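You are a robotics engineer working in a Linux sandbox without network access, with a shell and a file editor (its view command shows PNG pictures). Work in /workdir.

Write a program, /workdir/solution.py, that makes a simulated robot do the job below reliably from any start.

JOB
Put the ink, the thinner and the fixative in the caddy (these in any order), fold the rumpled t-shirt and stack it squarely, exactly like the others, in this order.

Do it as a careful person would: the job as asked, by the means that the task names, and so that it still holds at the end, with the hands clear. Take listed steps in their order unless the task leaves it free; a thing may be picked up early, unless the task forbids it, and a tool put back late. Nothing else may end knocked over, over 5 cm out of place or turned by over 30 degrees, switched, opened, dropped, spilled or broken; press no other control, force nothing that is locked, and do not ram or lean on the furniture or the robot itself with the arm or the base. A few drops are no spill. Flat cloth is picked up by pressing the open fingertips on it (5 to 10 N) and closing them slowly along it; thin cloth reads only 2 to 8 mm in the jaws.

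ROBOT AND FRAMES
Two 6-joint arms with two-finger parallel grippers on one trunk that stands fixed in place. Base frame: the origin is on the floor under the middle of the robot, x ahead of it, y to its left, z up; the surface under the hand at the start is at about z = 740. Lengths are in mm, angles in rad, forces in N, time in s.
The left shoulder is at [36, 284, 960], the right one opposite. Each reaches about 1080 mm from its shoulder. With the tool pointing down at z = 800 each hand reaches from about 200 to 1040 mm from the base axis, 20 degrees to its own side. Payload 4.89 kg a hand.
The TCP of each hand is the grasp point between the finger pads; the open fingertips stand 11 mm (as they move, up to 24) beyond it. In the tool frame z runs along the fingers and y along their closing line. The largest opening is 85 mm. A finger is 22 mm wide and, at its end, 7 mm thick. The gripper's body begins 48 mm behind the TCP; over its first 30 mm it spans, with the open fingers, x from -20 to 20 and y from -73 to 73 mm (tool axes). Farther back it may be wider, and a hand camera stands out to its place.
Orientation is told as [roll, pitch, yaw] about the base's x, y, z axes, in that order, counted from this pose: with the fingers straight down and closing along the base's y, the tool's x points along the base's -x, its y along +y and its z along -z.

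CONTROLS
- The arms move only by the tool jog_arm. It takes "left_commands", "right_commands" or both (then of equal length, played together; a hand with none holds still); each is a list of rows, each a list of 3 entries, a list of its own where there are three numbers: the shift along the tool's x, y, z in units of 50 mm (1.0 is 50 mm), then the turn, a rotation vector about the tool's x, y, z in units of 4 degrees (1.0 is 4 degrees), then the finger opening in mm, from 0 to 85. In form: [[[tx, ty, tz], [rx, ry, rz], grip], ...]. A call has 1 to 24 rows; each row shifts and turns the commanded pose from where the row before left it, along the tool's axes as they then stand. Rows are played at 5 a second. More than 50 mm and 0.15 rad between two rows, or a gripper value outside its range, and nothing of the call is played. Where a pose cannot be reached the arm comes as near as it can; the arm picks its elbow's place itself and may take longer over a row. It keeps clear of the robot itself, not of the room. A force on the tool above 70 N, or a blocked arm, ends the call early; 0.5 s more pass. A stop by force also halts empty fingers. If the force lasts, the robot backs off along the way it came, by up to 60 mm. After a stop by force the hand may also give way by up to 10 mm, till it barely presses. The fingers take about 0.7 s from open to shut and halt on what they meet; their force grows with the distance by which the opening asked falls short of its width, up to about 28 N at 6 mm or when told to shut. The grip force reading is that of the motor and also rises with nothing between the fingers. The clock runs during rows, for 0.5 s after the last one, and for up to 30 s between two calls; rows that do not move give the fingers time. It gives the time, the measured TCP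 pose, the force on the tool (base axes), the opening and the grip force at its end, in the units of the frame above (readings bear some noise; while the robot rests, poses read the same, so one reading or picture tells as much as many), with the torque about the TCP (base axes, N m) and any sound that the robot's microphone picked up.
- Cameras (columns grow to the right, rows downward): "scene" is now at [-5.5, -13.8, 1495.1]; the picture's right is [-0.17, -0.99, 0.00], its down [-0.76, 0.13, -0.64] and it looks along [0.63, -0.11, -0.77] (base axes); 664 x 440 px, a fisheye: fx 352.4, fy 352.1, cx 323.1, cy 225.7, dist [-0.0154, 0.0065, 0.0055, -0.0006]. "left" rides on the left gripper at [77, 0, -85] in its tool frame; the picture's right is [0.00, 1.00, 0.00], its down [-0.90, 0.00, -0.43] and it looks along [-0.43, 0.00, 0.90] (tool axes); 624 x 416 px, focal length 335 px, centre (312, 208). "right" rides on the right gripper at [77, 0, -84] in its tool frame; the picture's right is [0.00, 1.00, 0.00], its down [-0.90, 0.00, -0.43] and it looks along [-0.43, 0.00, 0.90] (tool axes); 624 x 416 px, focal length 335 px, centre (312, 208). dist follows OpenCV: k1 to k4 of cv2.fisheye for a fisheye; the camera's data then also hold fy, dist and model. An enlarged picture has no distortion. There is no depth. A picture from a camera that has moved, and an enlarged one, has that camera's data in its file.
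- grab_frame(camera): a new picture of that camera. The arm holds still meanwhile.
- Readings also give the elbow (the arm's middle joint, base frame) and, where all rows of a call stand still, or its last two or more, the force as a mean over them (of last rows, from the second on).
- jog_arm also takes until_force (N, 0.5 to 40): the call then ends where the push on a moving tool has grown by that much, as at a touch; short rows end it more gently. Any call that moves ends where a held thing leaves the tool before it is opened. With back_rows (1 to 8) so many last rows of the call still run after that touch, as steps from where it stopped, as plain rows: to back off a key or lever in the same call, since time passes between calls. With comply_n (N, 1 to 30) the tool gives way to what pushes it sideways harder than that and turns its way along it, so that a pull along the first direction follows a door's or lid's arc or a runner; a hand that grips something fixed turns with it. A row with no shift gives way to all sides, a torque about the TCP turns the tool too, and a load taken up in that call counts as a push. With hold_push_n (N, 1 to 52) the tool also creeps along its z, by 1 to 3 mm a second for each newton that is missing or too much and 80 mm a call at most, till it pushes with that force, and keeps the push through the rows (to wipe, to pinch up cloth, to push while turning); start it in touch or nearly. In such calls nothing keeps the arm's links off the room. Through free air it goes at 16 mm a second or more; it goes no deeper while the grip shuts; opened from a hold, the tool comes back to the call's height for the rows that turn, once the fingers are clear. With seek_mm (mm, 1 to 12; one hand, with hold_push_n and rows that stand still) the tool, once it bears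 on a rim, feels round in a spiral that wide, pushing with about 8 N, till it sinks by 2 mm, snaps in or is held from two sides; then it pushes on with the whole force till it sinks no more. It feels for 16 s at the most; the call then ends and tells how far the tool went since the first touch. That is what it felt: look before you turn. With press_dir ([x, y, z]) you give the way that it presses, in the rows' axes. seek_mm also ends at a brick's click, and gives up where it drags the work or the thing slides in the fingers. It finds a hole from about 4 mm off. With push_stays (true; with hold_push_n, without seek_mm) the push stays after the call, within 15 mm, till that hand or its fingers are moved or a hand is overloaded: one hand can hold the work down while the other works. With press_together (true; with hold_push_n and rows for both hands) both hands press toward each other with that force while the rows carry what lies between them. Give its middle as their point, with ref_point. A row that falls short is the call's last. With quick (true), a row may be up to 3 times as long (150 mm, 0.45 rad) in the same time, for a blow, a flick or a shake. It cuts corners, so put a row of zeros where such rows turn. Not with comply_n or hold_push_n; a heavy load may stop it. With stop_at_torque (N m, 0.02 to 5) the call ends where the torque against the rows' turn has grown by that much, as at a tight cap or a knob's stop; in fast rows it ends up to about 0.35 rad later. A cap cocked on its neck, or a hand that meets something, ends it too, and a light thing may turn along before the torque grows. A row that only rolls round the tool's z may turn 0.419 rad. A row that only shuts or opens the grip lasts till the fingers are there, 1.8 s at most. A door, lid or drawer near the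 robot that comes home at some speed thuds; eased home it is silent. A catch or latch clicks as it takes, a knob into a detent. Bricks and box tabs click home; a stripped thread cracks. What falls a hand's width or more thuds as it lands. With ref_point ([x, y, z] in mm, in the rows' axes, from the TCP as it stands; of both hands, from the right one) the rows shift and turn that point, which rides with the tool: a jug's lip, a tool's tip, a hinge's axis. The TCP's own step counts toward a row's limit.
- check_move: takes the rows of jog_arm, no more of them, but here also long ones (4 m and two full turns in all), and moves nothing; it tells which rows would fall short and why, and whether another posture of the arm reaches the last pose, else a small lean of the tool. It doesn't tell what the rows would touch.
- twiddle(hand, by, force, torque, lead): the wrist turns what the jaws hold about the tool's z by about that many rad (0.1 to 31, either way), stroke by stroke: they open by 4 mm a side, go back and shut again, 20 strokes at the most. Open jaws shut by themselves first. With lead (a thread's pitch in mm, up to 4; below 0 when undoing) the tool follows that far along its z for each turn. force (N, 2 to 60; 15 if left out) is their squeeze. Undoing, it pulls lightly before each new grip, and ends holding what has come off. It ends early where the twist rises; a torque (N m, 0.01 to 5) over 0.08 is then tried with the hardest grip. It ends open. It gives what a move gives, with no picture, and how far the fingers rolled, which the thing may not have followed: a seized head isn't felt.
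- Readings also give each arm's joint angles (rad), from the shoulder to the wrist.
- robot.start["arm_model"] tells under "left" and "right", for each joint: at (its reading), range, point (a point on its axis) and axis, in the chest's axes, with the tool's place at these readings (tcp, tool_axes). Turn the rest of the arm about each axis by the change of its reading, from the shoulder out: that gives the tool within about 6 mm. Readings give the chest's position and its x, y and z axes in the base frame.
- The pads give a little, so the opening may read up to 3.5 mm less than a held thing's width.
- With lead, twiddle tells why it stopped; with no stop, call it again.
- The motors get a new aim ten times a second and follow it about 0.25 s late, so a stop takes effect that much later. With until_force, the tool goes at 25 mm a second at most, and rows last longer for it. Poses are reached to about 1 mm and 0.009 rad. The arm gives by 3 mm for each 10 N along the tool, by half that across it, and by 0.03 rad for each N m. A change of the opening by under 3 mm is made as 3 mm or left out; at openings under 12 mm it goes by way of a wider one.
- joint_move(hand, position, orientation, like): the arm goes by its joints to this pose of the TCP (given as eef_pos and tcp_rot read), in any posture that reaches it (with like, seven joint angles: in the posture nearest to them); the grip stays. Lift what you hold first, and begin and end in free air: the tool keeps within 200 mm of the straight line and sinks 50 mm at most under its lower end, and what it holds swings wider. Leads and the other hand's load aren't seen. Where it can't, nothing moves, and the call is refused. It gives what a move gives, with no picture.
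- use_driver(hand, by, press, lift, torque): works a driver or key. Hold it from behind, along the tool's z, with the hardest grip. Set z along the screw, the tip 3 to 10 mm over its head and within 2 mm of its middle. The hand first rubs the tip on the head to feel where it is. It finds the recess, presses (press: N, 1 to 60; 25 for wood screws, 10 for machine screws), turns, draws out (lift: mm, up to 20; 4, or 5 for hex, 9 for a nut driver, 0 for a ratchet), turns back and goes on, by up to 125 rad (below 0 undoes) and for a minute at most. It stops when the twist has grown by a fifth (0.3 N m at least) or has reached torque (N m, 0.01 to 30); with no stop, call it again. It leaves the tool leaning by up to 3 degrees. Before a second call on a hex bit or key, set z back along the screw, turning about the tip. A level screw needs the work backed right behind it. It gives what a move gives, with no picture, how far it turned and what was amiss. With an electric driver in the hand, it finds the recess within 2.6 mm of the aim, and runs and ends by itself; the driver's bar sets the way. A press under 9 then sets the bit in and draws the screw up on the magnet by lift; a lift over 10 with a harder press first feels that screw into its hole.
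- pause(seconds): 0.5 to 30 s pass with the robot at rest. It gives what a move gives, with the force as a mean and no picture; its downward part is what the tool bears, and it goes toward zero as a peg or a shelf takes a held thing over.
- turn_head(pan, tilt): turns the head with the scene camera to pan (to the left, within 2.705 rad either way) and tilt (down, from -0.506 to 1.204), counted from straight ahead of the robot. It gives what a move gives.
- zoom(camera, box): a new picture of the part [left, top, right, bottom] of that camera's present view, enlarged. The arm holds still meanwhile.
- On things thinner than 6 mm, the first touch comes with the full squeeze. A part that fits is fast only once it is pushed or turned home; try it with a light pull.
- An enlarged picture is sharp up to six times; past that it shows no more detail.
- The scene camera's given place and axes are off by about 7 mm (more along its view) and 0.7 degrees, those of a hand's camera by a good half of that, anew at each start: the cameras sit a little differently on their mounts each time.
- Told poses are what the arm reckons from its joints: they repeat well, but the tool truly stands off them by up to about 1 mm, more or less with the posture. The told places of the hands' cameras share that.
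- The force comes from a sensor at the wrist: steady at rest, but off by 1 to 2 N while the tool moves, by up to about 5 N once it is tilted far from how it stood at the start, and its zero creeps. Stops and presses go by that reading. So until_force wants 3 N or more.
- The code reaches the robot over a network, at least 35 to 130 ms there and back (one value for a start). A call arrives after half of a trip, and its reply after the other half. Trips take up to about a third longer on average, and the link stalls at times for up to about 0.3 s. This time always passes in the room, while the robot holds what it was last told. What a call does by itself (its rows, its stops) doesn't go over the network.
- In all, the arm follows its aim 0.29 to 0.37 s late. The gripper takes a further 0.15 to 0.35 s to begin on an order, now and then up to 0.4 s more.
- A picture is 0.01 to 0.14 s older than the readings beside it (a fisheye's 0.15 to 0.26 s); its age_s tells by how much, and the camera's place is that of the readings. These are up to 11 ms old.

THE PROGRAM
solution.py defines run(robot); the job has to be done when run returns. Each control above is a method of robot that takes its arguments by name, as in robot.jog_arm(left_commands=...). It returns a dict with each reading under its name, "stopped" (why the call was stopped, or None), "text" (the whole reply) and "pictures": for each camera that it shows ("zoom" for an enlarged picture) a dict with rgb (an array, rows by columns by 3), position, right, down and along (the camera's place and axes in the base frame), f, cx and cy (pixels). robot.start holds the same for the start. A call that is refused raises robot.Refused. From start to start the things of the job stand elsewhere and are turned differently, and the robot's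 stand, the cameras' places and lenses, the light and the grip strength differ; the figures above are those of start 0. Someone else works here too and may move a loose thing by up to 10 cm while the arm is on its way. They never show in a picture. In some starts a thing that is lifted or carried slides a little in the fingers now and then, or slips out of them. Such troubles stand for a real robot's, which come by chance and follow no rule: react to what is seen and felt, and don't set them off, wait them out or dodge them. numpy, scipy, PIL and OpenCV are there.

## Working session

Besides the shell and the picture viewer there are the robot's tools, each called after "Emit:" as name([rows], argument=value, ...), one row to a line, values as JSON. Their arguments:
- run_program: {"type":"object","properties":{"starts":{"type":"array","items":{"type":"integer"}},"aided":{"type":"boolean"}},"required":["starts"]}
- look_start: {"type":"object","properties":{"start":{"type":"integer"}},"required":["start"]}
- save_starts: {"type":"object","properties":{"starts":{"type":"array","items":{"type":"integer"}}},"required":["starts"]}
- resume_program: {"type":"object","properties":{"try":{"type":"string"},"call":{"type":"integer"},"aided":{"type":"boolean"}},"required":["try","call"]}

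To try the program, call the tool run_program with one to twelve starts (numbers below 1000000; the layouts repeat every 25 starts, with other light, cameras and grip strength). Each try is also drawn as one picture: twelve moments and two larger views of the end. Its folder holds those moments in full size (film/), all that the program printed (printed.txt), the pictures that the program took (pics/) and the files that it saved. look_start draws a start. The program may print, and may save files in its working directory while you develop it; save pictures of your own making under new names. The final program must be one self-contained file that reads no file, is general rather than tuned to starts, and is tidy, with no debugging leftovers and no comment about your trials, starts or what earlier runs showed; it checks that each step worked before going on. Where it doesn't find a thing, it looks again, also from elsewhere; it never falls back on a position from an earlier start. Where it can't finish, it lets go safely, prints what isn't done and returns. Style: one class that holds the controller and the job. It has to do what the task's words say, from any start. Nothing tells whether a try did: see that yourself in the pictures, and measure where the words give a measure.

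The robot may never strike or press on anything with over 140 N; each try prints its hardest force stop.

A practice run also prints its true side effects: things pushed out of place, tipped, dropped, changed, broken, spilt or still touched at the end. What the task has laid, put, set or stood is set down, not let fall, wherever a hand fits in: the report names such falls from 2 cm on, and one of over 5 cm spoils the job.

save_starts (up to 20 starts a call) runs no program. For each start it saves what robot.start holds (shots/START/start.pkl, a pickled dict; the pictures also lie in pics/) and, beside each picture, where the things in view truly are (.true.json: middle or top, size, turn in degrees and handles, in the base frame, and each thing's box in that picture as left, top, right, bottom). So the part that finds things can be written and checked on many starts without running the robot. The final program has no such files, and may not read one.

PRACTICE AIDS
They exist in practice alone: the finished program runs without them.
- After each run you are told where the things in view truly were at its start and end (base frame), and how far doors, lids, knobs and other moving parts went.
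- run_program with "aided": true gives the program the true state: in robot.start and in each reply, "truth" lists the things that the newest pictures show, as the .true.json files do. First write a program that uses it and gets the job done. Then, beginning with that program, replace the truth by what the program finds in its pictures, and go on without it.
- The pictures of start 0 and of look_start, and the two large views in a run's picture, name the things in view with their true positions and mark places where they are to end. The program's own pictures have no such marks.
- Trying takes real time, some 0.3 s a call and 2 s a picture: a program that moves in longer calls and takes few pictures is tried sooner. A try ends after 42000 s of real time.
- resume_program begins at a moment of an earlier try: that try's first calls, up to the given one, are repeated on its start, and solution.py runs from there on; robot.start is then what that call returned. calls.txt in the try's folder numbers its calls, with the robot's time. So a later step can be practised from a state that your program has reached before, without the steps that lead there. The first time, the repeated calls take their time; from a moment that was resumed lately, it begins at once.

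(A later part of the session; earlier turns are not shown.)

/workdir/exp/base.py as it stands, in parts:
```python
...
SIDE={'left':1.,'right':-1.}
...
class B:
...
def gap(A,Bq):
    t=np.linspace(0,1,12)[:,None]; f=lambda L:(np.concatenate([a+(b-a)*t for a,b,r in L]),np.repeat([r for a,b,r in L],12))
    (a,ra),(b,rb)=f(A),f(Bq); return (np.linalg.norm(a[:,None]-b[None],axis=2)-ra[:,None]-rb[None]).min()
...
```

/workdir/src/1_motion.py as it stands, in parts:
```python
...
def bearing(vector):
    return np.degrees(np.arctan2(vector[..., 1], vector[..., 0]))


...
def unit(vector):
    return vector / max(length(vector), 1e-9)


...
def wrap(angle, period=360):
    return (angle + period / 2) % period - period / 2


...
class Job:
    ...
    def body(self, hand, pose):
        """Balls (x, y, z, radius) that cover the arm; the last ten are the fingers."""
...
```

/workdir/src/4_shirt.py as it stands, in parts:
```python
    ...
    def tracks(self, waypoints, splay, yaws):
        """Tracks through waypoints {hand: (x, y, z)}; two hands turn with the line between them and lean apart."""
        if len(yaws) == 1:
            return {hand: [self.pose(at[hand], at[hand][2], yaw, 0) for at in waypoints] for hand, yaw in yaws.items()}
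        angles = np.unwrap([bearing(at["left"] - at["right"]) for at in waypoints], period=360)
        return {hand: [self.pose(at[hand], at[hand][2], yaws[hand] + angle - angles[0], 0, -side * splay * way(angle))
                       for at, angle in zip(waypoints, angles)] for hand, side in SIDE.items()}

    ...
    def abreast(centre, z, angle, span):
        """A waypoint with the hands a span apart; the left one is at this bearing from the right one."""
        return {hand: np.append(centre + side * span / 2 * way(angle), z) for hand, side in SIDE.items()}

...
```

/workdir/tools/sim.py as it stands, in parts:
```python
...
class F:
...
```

```bash
cd /workdir && cat > /tmp/t4.py <<'EOF'
import sys; sys.argv=['x']
exec(open('/workdir/tools/sim.py').read())
f=F(0); j=Job(f)
def g(c,ang,z,span,lean,splay=0):
    W=j.abreast(np.array(c,float),z,ang+90,span); T=j.tracks([W],splay,dict.fromkeys(SIDE,ang+90)); B={}
    for h in SIDE:
        p=T[h][0].copy()
        if h=='right': p[3:5]+=lean*unit(p[:2]-BASE[h])
        y0=wrap(p[5]-bearing(p[:2]-BASE[h]),180)+bearing(p[:2]-BASE[h]); B[h]=[]
        for y in(y0,y0-180*np.sign(y0-bearing(p[:2]-BASE[h]))):
            q=p.copy(); q[5]=y; B[h].append(j.body(h,j.fit(h,q)))
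    return max(j.gap(a,b) for a in B['left'] for b in B['right'])
ys=range(650,199,-75)
for lean in(0,25,50):
    print('lean',lean,'| headings -80 -55 -30 0; cols y',list(ys))
    for x in range(600,249,-70): print(x,' | '.join(' '.join('%4d'%g((x,y),a,1217,290,lean) for y in ys) for a in(-80,-55,-30,0)))
print('hem fold end')
for x in range(600,249,-70): print(x,' | '.join(' '.join('%4d'%g((x,y),a,770,144,0,22) for y in ys) for a in(-80,-55,-30,0)))
EOF
python3 /tmp/t4.py
```

```text
lean 0 | headings -80 -55 -30 0; cols y [650, 575, 500, 425, 350, 275, 200]
600  -92  -91  -37  -11    8   34   61 |  -67  -31   13   56   95  122  112 |   12   48   88  125  161  141  143 |   94  125  152  194  174  158  146
530 -102  -89  -44   -3   30   52   74 |  -57  -36   13   52   96  104  112 |   -5   33   67  112  143  129  142 |   69   94  131  181  163  146  146
460 -101  -82  -55   -8   40   62   85 |  -81  -52   -8   40   91  103  112 |  -34    5   42   96  115  126  141 |   34   56  102  168  152  146  146
390  -94  -92  -68   -9   43   63   92 | -106  -78  -31   29   86  102  112 |  -69  -32   14   79  109  123  139 |   -9   10   67  142  139  146  146
320  -87  -93  -68   -4   35   56   96 | -103 -104  -46   21   64  100  112 |  -99  -70  -11   60  103  118  137 |  -62  -40   26  109  124  146  146
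250  -78  -77  -49  -18   17   46   89 |  -98  -94  -32   19   35   75  112 |  -95  -65   -9   28   57  110  134 |  -93  -54   12   52   80  125  146
lean 25 | headings -80 -55 -30 0; cols y [650, 575, 500, 425, 350, 275, 200]
600  -73  -81  -27   -6   12   36   61 |  -26  -21   23   64   93  120  149 |   21   58  100  137  178  195  203 |  125  136  165  199  194  192  189
530  -69  -75  -31    7   32   57   89 |  -51  -24   24   63  100  133  165 |    4   45   80  124  172  195  204 |   82  107  145  193  197  195  192
460  -78  -72  -44    2   42   70  107 |  -75  -38    2   54   97  138  175 |  -21   18   55  106  163  194  205 |   48   70  116  165  199  197  195
390  -92  -85  -55   -1   36   74  118 | -106  -65  -20   38   84  123  174 |  -55  -20   23   80  136  187  206 |    4   24   71  124  191  200  198
320  -84  -92  -57   -6   26   70  114 |  -99 -100  -46   13   60  105  167 |  -96  -62  -16   44   95  159  206 |  -48  -27   14   67  141  201  201
250  -78  -73  -40  -10   15   55  108 |  -95  -93  -53  -10   30   84  160 |  -96  -65  -44   -1   46  119  204 |  -91  -55  -26   13   59  146  203
lean 50 | headings -80 -55 -30 0; cols y [650, 575, 500, 425, 350, 275, 200]
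600   -4  -71  -27   -1   24   48   61 |   12  -12   25   62   92  123  154 |   28   67  107  148  187  226  240 |  150  149  184  224  238  238  236
530   -7  -62  -21   13   48   78   97 |  -45  -16   25   68  106  140  176 |   15   53   95  141  184  229  240 |   95  127  165  208  239  238  238
460  -29  -60  -23   18   48   94  119 |  -65  -28   15   64   99  142  189 |   -9   29   74  120  163  215  240 |   61   95  134  181  238  239  239
390  -91  -68  -29    4   37   91  131 |  -94  -52   -3   40   79  130  188 |  -42   -4   41   83  131  191  240 |   18   49   89  137  198  239  239
320  -85  -84  -40   -9   21   83  127 |  -96  -85  -33    2   54  115  184 |  -87  -51   -5   36   90  162  240 |  -34  -10   24   72  135  215  239
250  -79  -76  -80  -11    3   55  109 |  -90 -100  -81  -44   25   85  162 | -103 -100  -70  -15   34  124  215 |  -95  -80  -55  -16   39  137  240
hem fold end
600  124  124   86   81   95  107  107 |  125  101   98  107  107  107  107 |  125  122  107  107  107  107  107 |  124  122  115  107  107  107  107
530  123  108   47   47   64   91  107 |  125   59   58   80  107  107  107 |  125   92  107  107  107  107  107 |  125  120  107  107  107  107  107
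460   85   15    7    1   24   57   91 |   91    4    6   31   68  107  107 |   43   36   53   88  107  107  107 |   91  104  107  107  107  107  107
390   59  -21  -24  -52  -19   12   58 |   65  -42  -56  -19   16   68  107 |  -27  -28   -2   41   85  107  107 |   21   42   69  107  107  107  107
320   58  -41  -49 -102  -71  -37   27 |  -35  -66  -95  -81  -36   27   98 |  -78  -84  -58  -21   29   88  107 |  -40  -13   24   49   87  107  105
250   83  -94  -76  -95  -83  -70    7 |  -64  -87  -63  -73  -73   -5   71 | -107  -69  -90  -65   -9   48  107 |  -87  -61  -40   -2   28   78   91
```

```bash
cd /workdir; ls; wc -l src/*.py tools/*
```

```text
exp
pics
runs
shots
solution.py
src
start0
tools
view
  293 src/1_motion.py
  218 src/2_vision.py
  154 src/3_bottles.py
  464 src/4_shirt.py
   20 tools/cam.py
   44 tools/fake.py
   47 tools/feas.py
    8 tools/lay.py
    9 tools/mont.py
   10 tools/sheet.py
    3 tools/sig.py
  104 tools/sim.py
    2 tools/simall.sh
   14 tools/tops.py
   24 tools/vt.py
 1414 total
```

```bash
cd /workdir; cat src/1_motion.py
```

```text
"""Puts three bottles in a caddy, then folds a rumpled t-shirt and stacks it on the pile of folded ones.

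Lengths are in mm, angles in degrees.
A pose is [x, y, z, lean x, lean y, yaw, opening]: where the shut fingertips are, which way and how far the fingers
lean off the vertical, and their turn. A track is a list of poses; tracks of the two hands are played in step.
A frame is (origin, axis) on the table; a point in it is (along the axis, to the left of it).
A box is (frame, half sizes, height of its top).
"""
import itertools

import cv2
import numpy as np
from scipy import ndimage
from scipy.spatial import cKDTree
from scipy.spatial.transform import Rotation

TABLE, HOVER = 740.0, 900.0
SIDE = {"left": 1, "right": -1}
BASE = {hand: np.array([60.0, 420.0 * side]) for hand, side in SIDE.items()}
REST = {"left": np.array([430.0, 560, 1080, 0, 0, -60, 36]), "right": np.array([430.0, -450, 1080, 0, 0, 60, 36])}
DOWN = np.diag([-1.0, 1.0, -1.0])
UP = np.array([0.0, 0.0, 1.0])
FINGERTIP = 24.0

CELL = 2.0
GRID = np.stack(np.meshgrid(np.arange(100, 1400, CELL), np.arange(-750, 950, CELL), indexing="ij"), -1)
BOTTLE_HUES = {"ink": (315, 368), "thinner": (36, 66), "fixative": (214, 250)}
CADDY_HUES = (180, 212)
PANS = (-0.05, -0.4, 0.35)
NARROW, WIDE = (-150, 0), (-300, -110, 80)
BOTTLE_GRIP = TABLE + 36
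TIME_LIMIT = 900.0

# Half of the flat shirt, from the collar to the hem, and the size that it is folded to.
SHIRT = np.array([(0, 55), (30, 100), (60, 145), (112, 230), (185, 195), (230, 156), (445, 156)], float)
FOLDED_LENGTH, FOLDED_HALF_WIDTH = 223.0, 92.0


def way(angle):
    return np.stack([np.cos(np.radians(angle)), np.sin(np.radians(angle))], -1)


def bearing(vector):
    return np.degrees(np.arctan2(vector[..., 1], vector[..., 0]))


def length(vector):
    return np.linalg.norm(vector, axis=-1)


def unit(vector):
    return vector / max(length(vector), 1e-9)


def left_of(vector):
    return np.stack([-vector[..., 1], vector[..., 0]], -1)


def wrap(angle, period=360):
    return (angle + period / 2) % period - period / 2


def place(frame, along, across=0.0):
    return frame[0] + along * frame[1] + across * left_of(frame[1])


def local(frame, points):
    return (points - frame[0]) @ frame[1], (points - frame[0]) @ left_of(frame[1])


class Job:
    """The two-arm controller and the job. A step that fails raises RuntimeError and is taken up again by its caller."""

    def __init__(self, robot):
        self.robot = robot
        self.state = robot.start
        self.setbacks = (RuntimeError, robot.Refused)
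        self.opening = {hand: 85.0 for hand in SIDE}
        self.boxes = {}
        self.table = self.table_depth = self.pile = None
        self.cloth = self.outline = self.cloth_tree = self.cloth_centre = None
        self.print_area = 0.0

    # ---------------------------------------------------------------- the arms

    @staticmethod
    def pose(point, z, yaw, opening, lean=(0.0, 0.0)):
        return np.array([point[0], point[1], z, lean[0], lean[1], yaw, opening], float)

    @staticmethod
    def altered(pose, z=None, opening=None):
        return np.array([*pose[:2], pose[2] if z is None else z, *pose[3:6], pose[6] if opening is None else opening])

    @staticmethod
    def axes(pose):
        """The tool's axes, as columns."""
        lean = cv2.Rodrigues(np.radians([pose[4], -pose[3], 0.0]))[0]
        return lean @ cv2.Rodrigues(np.radians([0.0, 0.0, pose[5]]))[0] @ DOWN

    def where(self, hand):
        """The measured pose, with its yaw counted the way the wrist is wound."""
        axes = Rotation.from_euler("xyz", self.state[hand + "_tcp_rot"]).as_matrix() @ DOWN
        tip = np.array(self.state[hand + "_eef_pos"]) + FINGERTIP * axes[:, 2]
        lean = unit(axes[:2, 2]) * np.degrees(np.arccos(min(-axes[2, 2], 1.0)))
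        turn = self.axes(self.pose(tip, 0, 0, 0, lean)).T @ axes
        joints = np.degrees(self.state[hand + "_joint angles"])
        wound = SIDE[hand] * (joints[6] - joints[0])
        return self.pose(tip, tip[2], wound + wrap(-bearing(turn[:2, 0]) - wound), self.opening[hand], lean)

    def posture(self, hand, pose):
        """The tool's axes, the arm's forward direction, shoulder to forearm's end, and the wrist's roll."""
        axes = self.axes(pose)
        wrist = pose[:3] - (242 + FINGERTIP) * axes[:, 2] - [*BASE[hand], 960]
        heading = bearing(wrist) + SIDE[hand] * np.degrees(np.arcsin(134 / max(length(wrist[:2]), 140)))
        ahead = np.append(way(heading), 0)
        (x, y, z), (ax, ay, _) = axes[:, 2], ahead
        link = unit(np.array([-z * ax, -z * ay, x * ax + y * ay]))
        forearm_end = wrist - 100 * link
        roll = bearing(-(link @ axes))
        roll += 360 * np.round((pose[5] - heading - roll) / 360)
        return axes, ahead, np.array([forearm_end @ ahead, forearm_end[2]]), roll

    def fit(self, hand, pose):
        """The pose with the extra lean that the arm needs to reach it, and a yaw that the wrist can give."""
        def strain(trial):
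            forward, up = self.posture(hand, trial)[2]
            span = np.hypot(max(forward, 0), up)
            return span - np.clip(span, 160, 803)

        sign = np.sign(strain(pose))
        if sign:
            lean = self.pose((0, 0), 0, 0, 0, sign * way(bearing(pose[:2] - BASE[hand]) + 8 * SIDE[hand]))
            low, high = 0.0, 66.0
            for _ in range(8):
                middle = (low + high) / 2
                low, high = (middle, high) if sign * strain(pose + middle * lean) > 0 else (low, middle)
            pose = pose + high * lean
        roll = self.posture(hand, pose)[3]
        return pose - self.pose((0, 0), 0, roll - np.clip(roll, -168, 168), 0)

    def body(self, hand, pose):
        """Balls (x, y, z, radius) that cover the arm; the last ten are the fingers."""
        axes, ahead, reach, _ = self.posture(hand, pose)
        x, y, z = axes.T
        span = np.clip(length(reach), 40, 816)
        raised = bearing(reach) + np.degrees(np.arccos((425 ** 2 + span ** 2 - 392 ** 2) / (850 * span)))
        shoulder = np.append(BASE[hand], 960)
        elbow, forearm_end = (shoulder + a * ahead + b * UP for a, b in (425 * way(raised), reach))
        inward = -SIDE[hand] * np.append(left_of(ahead), 0)
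        tcp = pose[:3] - FINGERTIP * z
        wrist = tcp - 242 * z
        links = [(shoulder + 138 * inward, elbow + 138 * inward, 62), (elbow, elbow + 150 * inward, 65),
                 (elbow + 7 * inward, forearm_end + 7 * inward, 48),
                 (forearm_end - 10 * inward, forearm_end + 144 * inward, 48), (forearm_end + 134 * inward, wrist, 48),
                 (wrist - 20 * z, tcp - 100 * z, 45), (tcp - 65 * z + 40 * y, tcp - 65 * z - 40 * y, 24),
                 (tcp - 95 * z + 60 * x, tcp - 95 * z + 85 * x, 25), (tcp - 110 * z - 30 * x, tcp - 110 * z - 50 * x, 22),
                 (tcp - 50 * z, tcp + 14 * z, 16)]
        ends = np.array([[[*a, radius], [*b, radius]] for a, b, radius in links])
        share = np.linspace(0, 1, 10)[:, None]
        return (ends[:, :1] * (1 - share) + ends[:, 1:] * share).reshape(-1, 4)

    @staticmethod
    def gap(first, second):
        return (length(first[:, None, :3] - second[:, :3]) - first[:, None, 3] - second[:, 3]).min()

    @staticmethod
    def off_box(box, points):
        """Level distance from a box; below zero inside it."""
        along, across = np.abs(local(box[0], points)) - np.reshape(box[1], (2,) + (1,) * (np.ndim(points) - 1))
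        return np.hypot(np.maximum(along, 0), np.maximum(across, 0)) + np.minimum(np.maximum(along, across), 0)

    def headroom(self, body):
        """How far a hand, its fingers aside, keeps off the table and the things on it."""
        balls = body[:-10]
        room = balls[:, 2] - TABLE
        for box in self.boxes.values():
            room = np.minimum(room, np.hypot(np.maximum(self.off_box(box, balls[:, :2]), 0),
                                             np.maximum(balls[:, 2] - box[2], 0)))
        return (room - balls[:, 3]).min()

    def arms_gap(self, poses):
        return self.gap(*(self.body(hand, poses[hand]) for hand in SIDE))

    def row(self, start, goal):
        before, after = self.axes(start), self.axes(goal)
        shift = goal[:3] - start[:3] - FINGERTIP * (after - before)[:, 2]
        return shift @ before, cv2.Rodrigues(before.T @ after)[0].ravel()

    def move(self, tracks, step=45.0, **options):
        """Leads the hands through their tracks; tells whether they got there without a stop."""
        now = {hand: self.where(hand) for hand in SIDE}
        rows = {hand: [] for hand in tracks}
        least_gap = min(self.arms_gap(now) - 5, 0)
        for goals in zip(*tracks.values()):
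            goals = {hand: self.fit(hand, goal) for hand, goal in zip(tracks, goals)}
            count, excess = 0, np.inf
            while excess > 1:
                count = max(count + 1, int(np.ceil(count * min(excess, 60))))
                if count > 150:
                    raise RuntimeError("no smooth way for the arm")
                legs = {hand: [now[hand]] + [self.fit(hand, pose) for pose in np.linspace(now[hand], goal, count + 1)[1:]]
                        for hand, goal in goals.items()}
                steps = {hand: [self.row(a, b) for a, b in zip(leg, leg[1:])] for hand, leg in legs.items()}
                excess = max(max(length(shift) / step, length(turn) / 0.14)
                             for leg in steps.values() for shift, turn in leg)
            for index in range(count, 0, -2):
                if self.arms_gap({**now, **{hand: leg[index] for hand, leg in legs.items()}}) < least_gap:
                    raise RuntimeError("the arms would meet")
            for hand, goal in goals.items():
                rows[hand] += [[(shift / 50).tolist(), (np.degrees(turn) / 4).tolist(), float(goal[6])]
                               for shift, turn in steps[hand]]
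                now[hand] = legs[hand][-1]
        return self.play(rows, **options)

    def play(self, rows, **options):
        for first in range(0, len(next(iter(rows.values()))), 24):
            part = {hand: listed[first:first + 24] for hand, listed in rows.items()}
            self.state = self.robot.jog_arm(**{hand + "_commands": part[hand] for hand in part}, **options)
            self.opening.update({hand: part[hand][-1][2] for hand in part})
            if self.state["stopped"]:
                return False
        return True

    def fingers(self, hands, opening, rows=1, **options):
        return self.play({hand: [[[0, 0, 0], [0, 0, 0], float(opening)]] * rows for hand in hands}, **options)

    def width(self, hand):
        return self.state[hand + "_gripper_width"]

    def travel(self, goals):
        """Takes the hands through the air to their goals by a route on which the arms keep apart."""
        now = {hand: self.where(hand) for hand in SIDE}
        low = {hand: [self.altered(pose, z=HOVER)] for hand, pose in now.items() if pose[2] < HOVER - 45}
        if low:
            self.move(low)
            now = {hand: self.where(hand) for hand in SIDE}
        rest = {hand: self.altered(REST[hand], opening=self.opening[hand]) for hand in SIDE}
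        goals = {hand: self.fit(hand, goal) for hand, goal in goals.items()}
        end = {**now, **goals} if self.arms_gap({**now, **goals}) > 150 else {**rest, **goals}

        def least_gap(route):
            return min(self.arms_gap({hand: self.fit(hand, a[hand] + share * (b[hand] - a[hand])) for hand in SIDE})
                       for a, b in zip([now] + route, route) for share in np.linspace(0.1, 1, 8))

        routes = [[end]] + [[{**now, hand: end[hand]}, end] for hand in SIDE]
        routes += [[{**now, first: rest[first]}, {**end, first: rest[first]}, end] for first in SIDE] + [[rest, end]]
        enough = min(40, self.arms_gap(end) - 5, self.arms_gap(now) - 5)
        route = next((route for route in routes if least_gap(route) >= enough), routes[-1])
        if not self.move({hand: [stage[hand] for stage in route] for hand in SIDE}):
            raise RuntimeError("an arm was stopped on its way")

    def best_tracks(self, options):
        """Of several sets of tracks, each with the cameras on either side, the one that leaves the most room."""
        best, best_score, best_room = None, -np.inf, None
        for rank, tracks in enumerate(options):
            choices = []
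            for hand, track in tracks.items():
                first_roll = self.posture(hand, self.fit(hand, self.pose(track[0], track[0][2], 0, 0, track[0][3:5])))[3]
                turned = wrap(track[0][5] + first_roll, 180) - first_roll - track[0][5]
                turns = [turned, turned - 180 * np.sign(wrap(track[0][5] + first_roll, 180) or 1)]
                choices.append([self.rated(hand, np.array(track) + self.pose((0, 0), 0, turn, 0)) for turn in turns])
            for chosen in itertools.product(*choices):
                room = min(choice["room"] for choice in chosen)
                if len(chosen) == 2:
                    room = min(room, *(self.gap(a, b) for a, b in zip(chosen[0]["bodies"], chosen[1]["bodies"])))
                score = min(room, 30) - sum(choice["cost"] for choice in chosen) - 3 * rank
                if score > best_score:
                    best, best_score, best_room = dict(zip(tracks, (choice["track"] for choice in chosen))), score, room
            if best_room >= 30:
                break
        if best_room < 3:
            raise RuntimeError("no room for the hands")
        return best

    def rated(self, hand, track):
        """A track turned so that both fingertips meet the table at its start, with its room and what it lacks."""
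        for turn in sorted(range(-90, 91, 5), key=abs):
            turned = track + self.pose((0, 0), 0, turn, 0)
            if abs(self.axes(self.fit(hand, turned[0]))[2, 1]) < 0.09:
                break
        fitted = [self.fit(hand, pose) for pose in turned]
        bodies = [self.body(hand, pose) for pose in fitted]
        unwound = np.abs(np.array(fitted)[:, 5] - turned[:, 5])
        cost = unwound[0] + 0.3 * unwound.max() + 0.01 * abs(turned[0, 5] - REST[hand][5])
        return {"track": list(turned), "bodies": bodies, "room": min(map(self.headroom, bodies)), "cost": cost}

    def lean_needed(self, hand, points, z=TABLE):
        """The lean with which a hand reaches these points at a height; large where it can't."""
        ranges = np.arange(600, 1101, 25.0)
        leans = [length(self.fit("left", self.pose(BASE["left"] + [r, 0], z, 0, 0))[3:5]) for r in ranges]
        own, other = (length(points - BASE[hand] * [1, side]) for side in (1, -1))
        return np.interp(own, ranges, leans) + sum(np.maximum(lack, 0) for lack in (own - 1050, 280 - own, 300 - other))
```

```bash
cd /workdir; cat src/2_vision.py
```

```text
    # ---------------------------------------------------------------- seeing

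    @staticmethod
    def project(picture, points):
        """Columns and rows at which points show in a picture, and their depth."""
        rays = np.asarray(points, np.float32) - np.float32(picture["position"])
        x, y, depth = (rays @ np.float32(picture[axis]) for axis in ("right", "down", "along"))
        if picture.get("model") == "fisheye":
            off_axis = np.maximum(np.hypot(x, y), 1e-3)
            angle = np.arctan2(off_axis, depth)
            scale = angle * np.polyval([*picture["dist"][::-1], 1], angle ** 2) / off_axis
        else:
            scale = 1 / np.maximum(depth, 1)
        columns = picture["cx"] + picture["f"] * x * scale
        rows = picture["cy"] + picture.get("fy", picture["f"]) * y * scale
        return np.float32(columns), np.float32(rows), depth

    def picture(self, camera):
        """A new picture, white-balanced, with a mask of where no arm or held thing is in the way."""
        picture = dict(self.robot.grab_frame(camera=camera)["pictures"][camera])
        free = np.ones(picture["rgb"].shape[:2], np.uint8)
        if camera in SIDE:
            free[190 if self.opening[camera] == 0 else 250:] = 0
        for hand in SIDE.keys() - {camera}:
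            balls = self.body(hand, self.where(hand))
            for column, row, depth, radius in zip(*self.project(picture, balls[:, :3]), balls[:, 3]):
                if depth > 100:
                    cv2.circle(free, (int(column), int(row)), int(picture["f"] * (radius + 12) / depth), 0, -1)
        rgb = np.float32(picture["rgb"])
        samples = rgb[free > 0][::5] + 1
        picture["rgb"] = rgb / np.median(samples / samples.mean(1, keepdims=True), axis=0)
        picture["free"] = free
        return picture

    def top_view(self, pictures, z, without=()):
        """The plane at height z on GRID: in each cell the darkest sight of it, which sheds glare and parallax."""
        view, seen = np.zeros(GRID.shape[:2] + (3,), np.float32), np.zeros(GRID.shape[:2], bool)
        for picture in pictures:
            free = picture["free"].copy()
            for frame, (half_length, half_width), top in (self.boxes[name] for name in without):
                corners = [[*place(frame, a * (half_length + 8), b * (half_width + 8)), height]
                           for a in (-1, 1) for b in (-1, 1) for height in (TABLE, top)]
                columns, rows, depth = self.project(picture, corners)
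                if depth.min() > 20:
                    cv2.fillConvexPoly(free, cv2.convexHull(np.int32(np.stack([columns, rows], 1))), 0)
            columns, rows, _ = self.project(picture, np.dstack([GRID, np.full(seen.shape, z)]))
            rgb = cv2.remap(picture["rgb"], columns, rows, cv2.INTER_LINEAR, borderMode=cv2.BORDER_REPLICATE)
            shown = cv2.remap(free, columns, rows, cv2.INTER_NEAREST) > 0
            taken = shown & (~seen | (rgb.max(2) < view.max(2)))
            view[taken] = rgb[taken]
            seen |= shown
        return view, seen

    def overview(self, pan=-0.05):
        """A picture from the head, with the arms drawn back."""
        self.travel({hand: self.altered(REST[hand], opening=self.opening[hand]) for hand in SIDE})
        self.state = self.robot.turn_head(pan=pan, tilt=0.9)
        return [self.picture("scene")]

    def survey(self, centre, height, offsets, hand=None):
        """Pictures from a hand's camera at a height over the table, at offsets across the arm's direction."""
        hand = hand or min(SIDE, key=lambda hand: length(centre - BASE[hand]))
        outward = unit(centre - BASE[hand])
        across = -SIDE[hand] * left_of(outward)
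        centre = BASE[hand] + outward * np.clip(length(centre - BASE[hand]), 330, 940)
        opening = 60 if self.opening[hand] else 0
        pictures = []
        for offset in offsets:
            pose = self.pose(centre + across * (offset + 77), TABLE + height - 109, bearing(across), opening)
            self.travel({hand: pose})
            pictures.append(self.picture(hand))
        return pictures

    @staticmethod
    def coloured(view, hues, saturation=0.55):
        hue, purity, value = cv2.split(cv2.cvtColor(cv2.GaussianBlur(view, (0, 0), 0.7), cv2.COLOR_RGB2HSV))
        return ((hue - hues[0]) % 360 <= hues[1] - hues[0]) & (purity > saturation) & (purity * value > 18)

    @staticmethod
    def patches(mask, least_area, join=0):
        """The mask's connected parts, largest first; parts closer than join count as one."""
        size = int(join / CELL) + 1
        labels, count = ndimage.label(cv2.dilate(np.uint8(mask), np.ones((size, size))))
        areas = np.bincount(labels[mask], minlength=count + 1) * CELL ** 2
        return [mask & (labels == label) for label in np.argsort(-areas) if areas[label] >= least_area]

    @staticmethod
    def rectangle(points):
        """Centre and long axis, and half sizes, of the smallest rectangle around the points."""
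        centre, sizes, angle = cv2.minAreaRect(np.float32(points))
        return (np.array(centre), way(angle + 90 * (sizes[1] > sizes[0]))), np.sort(sizes)[::-1] / 2

    @staticmethod
    def white(view, seen):
        """Where white cloth shows: what stands out, with a sharp edge, from the table's smooth shading."""
        nearest = ndimage.distance_transform_edt(~seen, return_distances=False, return_indices=True)
        value = np.log(cv2.GaussianBlur(view.max(2)[tuple(nearest)], (0, 0), 0.8) + 5)
        soft = cv2.GaussianBlur(value, (0, 0), 1.5)
        smooth = seen & (cv2.morphologyEx(soft, cv2.MORPH_GRADIENT, np.ones((7, 7))) < 0.1)
        if not smooth.any():
            return smooth
        coarse, plain = soft[::5, ::5], smooth[::5, ::5]
        shading = np.full_like(coarse, np.percentile(coarse[plain], 30))
        for reach, margin in ((10, 0.25), (6, 0.15), (4, 0.12)) + ((2.5, 0.1),) * 8:
            bare = np.float32(plain & (coarse < shading + margin) & (coarse > shading - 2 * margin))
            total, weight = (cv2.GaussianBlur(image, (0, 0), reach) for image in (coarse * bare, bare))
            shading = (total + 0.01 * shading) / (weight + 0.01)
        lift = value - cv2.resize(shading, None, fx=5, fy=5)[:seen.shape[0], :seen.shape[1]]
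        seeds = np.int32(seen & (lift < 0.08) & (smooth | (lift < -0.15)))
        seeds[seen & (lift > 0.27)] = 2
        grey = np.uint8(np.clip((value - 3) * 98, 0, 255))
        mask = seen & (cv2.watershed(cv2.merge([grey] * 3), seeds) == 2)
        mask = cv2.morphologyEx(np.uint8(mask), cv2.MORPH_OPEN, np.ones((3, 3)))
        mask = cv2.morphologyEx(mask, cv2.MORPH_CLOSE, cv2.getStructuringElement(cv2.MORPH_ELLIPSE, (9, 9)))
        return cv2.morphologyEx(np.uint8(ndimage.binary_fill_holes(mask)), cv2.MORPH_OPEN, np.ones((5, 5))) > 0

    def find_print(self, view, seen):
        """The frame of a shirt's print, a sun over a sea: its axis points to the collar."""
        sun, sea = (seen & self.coloured(view, hues, 0.3) for hues in ((320, 385), (208, 250)))
        both = np.minimum(*(cv2.blur(np.float32(part), (55, 55)) for part in (sun, sea))) * (55 * CELL) ** 2
        if both.max() < 1300:
            return None
        centre = GRID[both > 0.9 * both.max()].mean(0)
        near = length(GRID - centre) < 85
        sun, sea = (GRID[self.patches(part & near, 0, join=6)[0]] for part in (sun, sea))
        return (sun.mean(0) + sea.mean(0)) / 2, unit(sun.mean(0) - sea.mean(0))

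    def find_pile(self, pictures, z):
        """The pile's frame (its axis points to the collar), its half sizes and its print's frame."""
        view, seen = self.top_view(pictures, z)
        motif = self.find_print(view, seen)
        if motif is None:
            return None
        value, distance = cv2.GaussianBlur(view.max(2), (0, 0), 0.8), length(GRID - motif[0])
        cloth, around = (np.median(value[seen & (distance > a) & (distance < b)]) for a, b in ((60, 85), (150, 220)))
        white = seen & (distance < 260) & ((value > 0.4 * cloth + 0.6 * around) | (distance < 70))
        white = cv2.morphologyEx(np.uint8(ndimage.binary_fill_holes(white)), cv2.MORPH_OPEN, np.ones((5, 5))) > 0
        points = next((GRID[part] for part in self.patches(white, 20000) if part[distance < 10].any()), None)
        if points is None:
            return None
        axis = self.rectangle(points)[0][1]
        axis = way(bearing(motif[1]) + wrap(bearing(axis) - bearing(motif[1]), 90))
        low, high = np.percentile(local((motif[0], axis), points), [0.5, 99.5], axis=1)
        return (place((motif[0], axis), *(low + high) / 2), axis), (high - low) / 2, motif

    def find_table(self, pictures):
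        """The table's front edge, a wood-coloured line just before the pile, and its far edge, against the wall."""
        view, seen = self.top_view(pictures, TABLE)
        (centre, axis), (half_length, _), _ = self.boxes["pile"]
        warmth = (view[..., 0] - view[..., 2]) / (view.max(2) + 10) * seen

        def profile(image, frame, depths):
            points = place(frame, depths[:, None, None], np.arange(-50, 500, 5.0)[:, None])
            return ndimage.map_coordinates(image, np.moveaxis((points - GRID[0, 0]) / CELL, -1, 0), order=1)

        depths = np.arange(-half_length - 150, -half_length + 20, CELL)
        frames = [(centre, way(bearing(axis) + turn)) for turn in np.arange(-20, 20.1, 0.5)]
        lines = np.array([profile(warmth, frame, depths).mean(1) for frame in frames])
        lines -= ndimage.median_filter(lines, (1, 15))
        turn, front = np.unravel_index(lines.argmax(), lines.shape)
        self.table = place(frames[turn], depths[front]), frames[turn][1]
        depths = np.arange(550, 1000, CELL)
        shade = np.median(profile(np.log(view.max(2) + 5), self.table, depths), axis=1)
        self.table_depth = depths[np.argmax(shade[4:] - shade[:-4]) + 2]

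    def on_table(self):
        along, across = local(self.table, GRID)
        return (along > 0) & (along < self.table_depth - 12) & (across > -330) & (across < 1000)

    def find_caddy(self, pictures):
        """The caddy's box, as tall as the bottles in it, or None."""
        view, seen = self.top_view(pictures, TABLE + 30)
        for part in self.patches(seen & self.on_table() & self.coloured(view, CADDY_HUES, 0.45), 3500, join=6):
            part = cv2.morphologyEx(np.uint8(part), cv2.MORPH_OPEN, np.ones((2, 2))) > 0
            frame, half = self.rectangle(GRID[part])
            if 65 < half[0] < 110 and 28 < half[1] < 70:
                return frame, np.array([81.0, 39.0]), TABLE + 80
        return None

    def find_bottles(self, pictures):
        """For each bottle that shows, the frame (toward the cap, if it lies) and half length of its coloured part."""
        view, seen = self.top_view(pictures, TABLE + 38)
        free = seen & self.on_table() & (self.off_box(self.boxes["pile"], GRID) > -25)
        found = {}
        for name, hues in BOTTLE_HUES.items():
            mask = cv2.morphologyEx(np.uint8(free & self.coloured(view, hues, 0.6)), cv2.MORPH_OPEN, np.ones((2, 2)))
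            shapes = []
            for part in self.patches(mask > 0, 150, join=28):
                (centre, axis), half = self.rectangle(GRID[part])
                if 8 < half[1] < 26 and half[0] < 50:
                    shapes.append(((centre, axis if (GRID[part].mean(0) - centre) @ axis > 0 else -axis), half[0]))
            if shapes:
                found[name] = min(shapes, key=lambda shape: length(shape[0][0] - self.boxes["caddy"][0][0]))
        return found

    def find_cloth(self, pictures, z):
        """Takes the largest white thing beside the pile for the shirt; tells whether all of it was in sight."""
        view, seen = self.top_view(pictures, z, without=("pile", "caddy"))
        parts = self.patches(self.white(view, seen & self.on_table()), 5000)
        if not parts:
            self.cloth_centre = None
            return False
        self.take_cloth(parts[0])
        inside = cv2.erode(np.uint8(parts[0]), np.ones((5, 5))) > 0
        self.print_area = (inside & self.coloured(view, (208, 420), 0.35)).sum() * CELL ** 2
        rim = cv2.dilate(np.uint8(parts[0]), np.ones((5, 5))) > 0
        return (rim & ~self.top_view(pictures, z)[1]).sum() < 20

    def take_cloth(self, mask):
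        contour = max(cv2.findContours(np.uint8(mask), cv2.RETR_EXTERNAL, cv2.CHAIN_APPROX_NONE)[0], key=len)[:, 0]
        self.outline = GRID[contour[:, 1], contour[:, 0]]
        self.cloth = GRID[mask]
        self.cloth_tree = cKDTree(self.cloth)
        self.cloth_centre = self.cloth.mean(0)

    def on_cloth(self, points):
        return self.cloth_tree.query(points, distance_upper_bound=CELL)[0] < CELL
```

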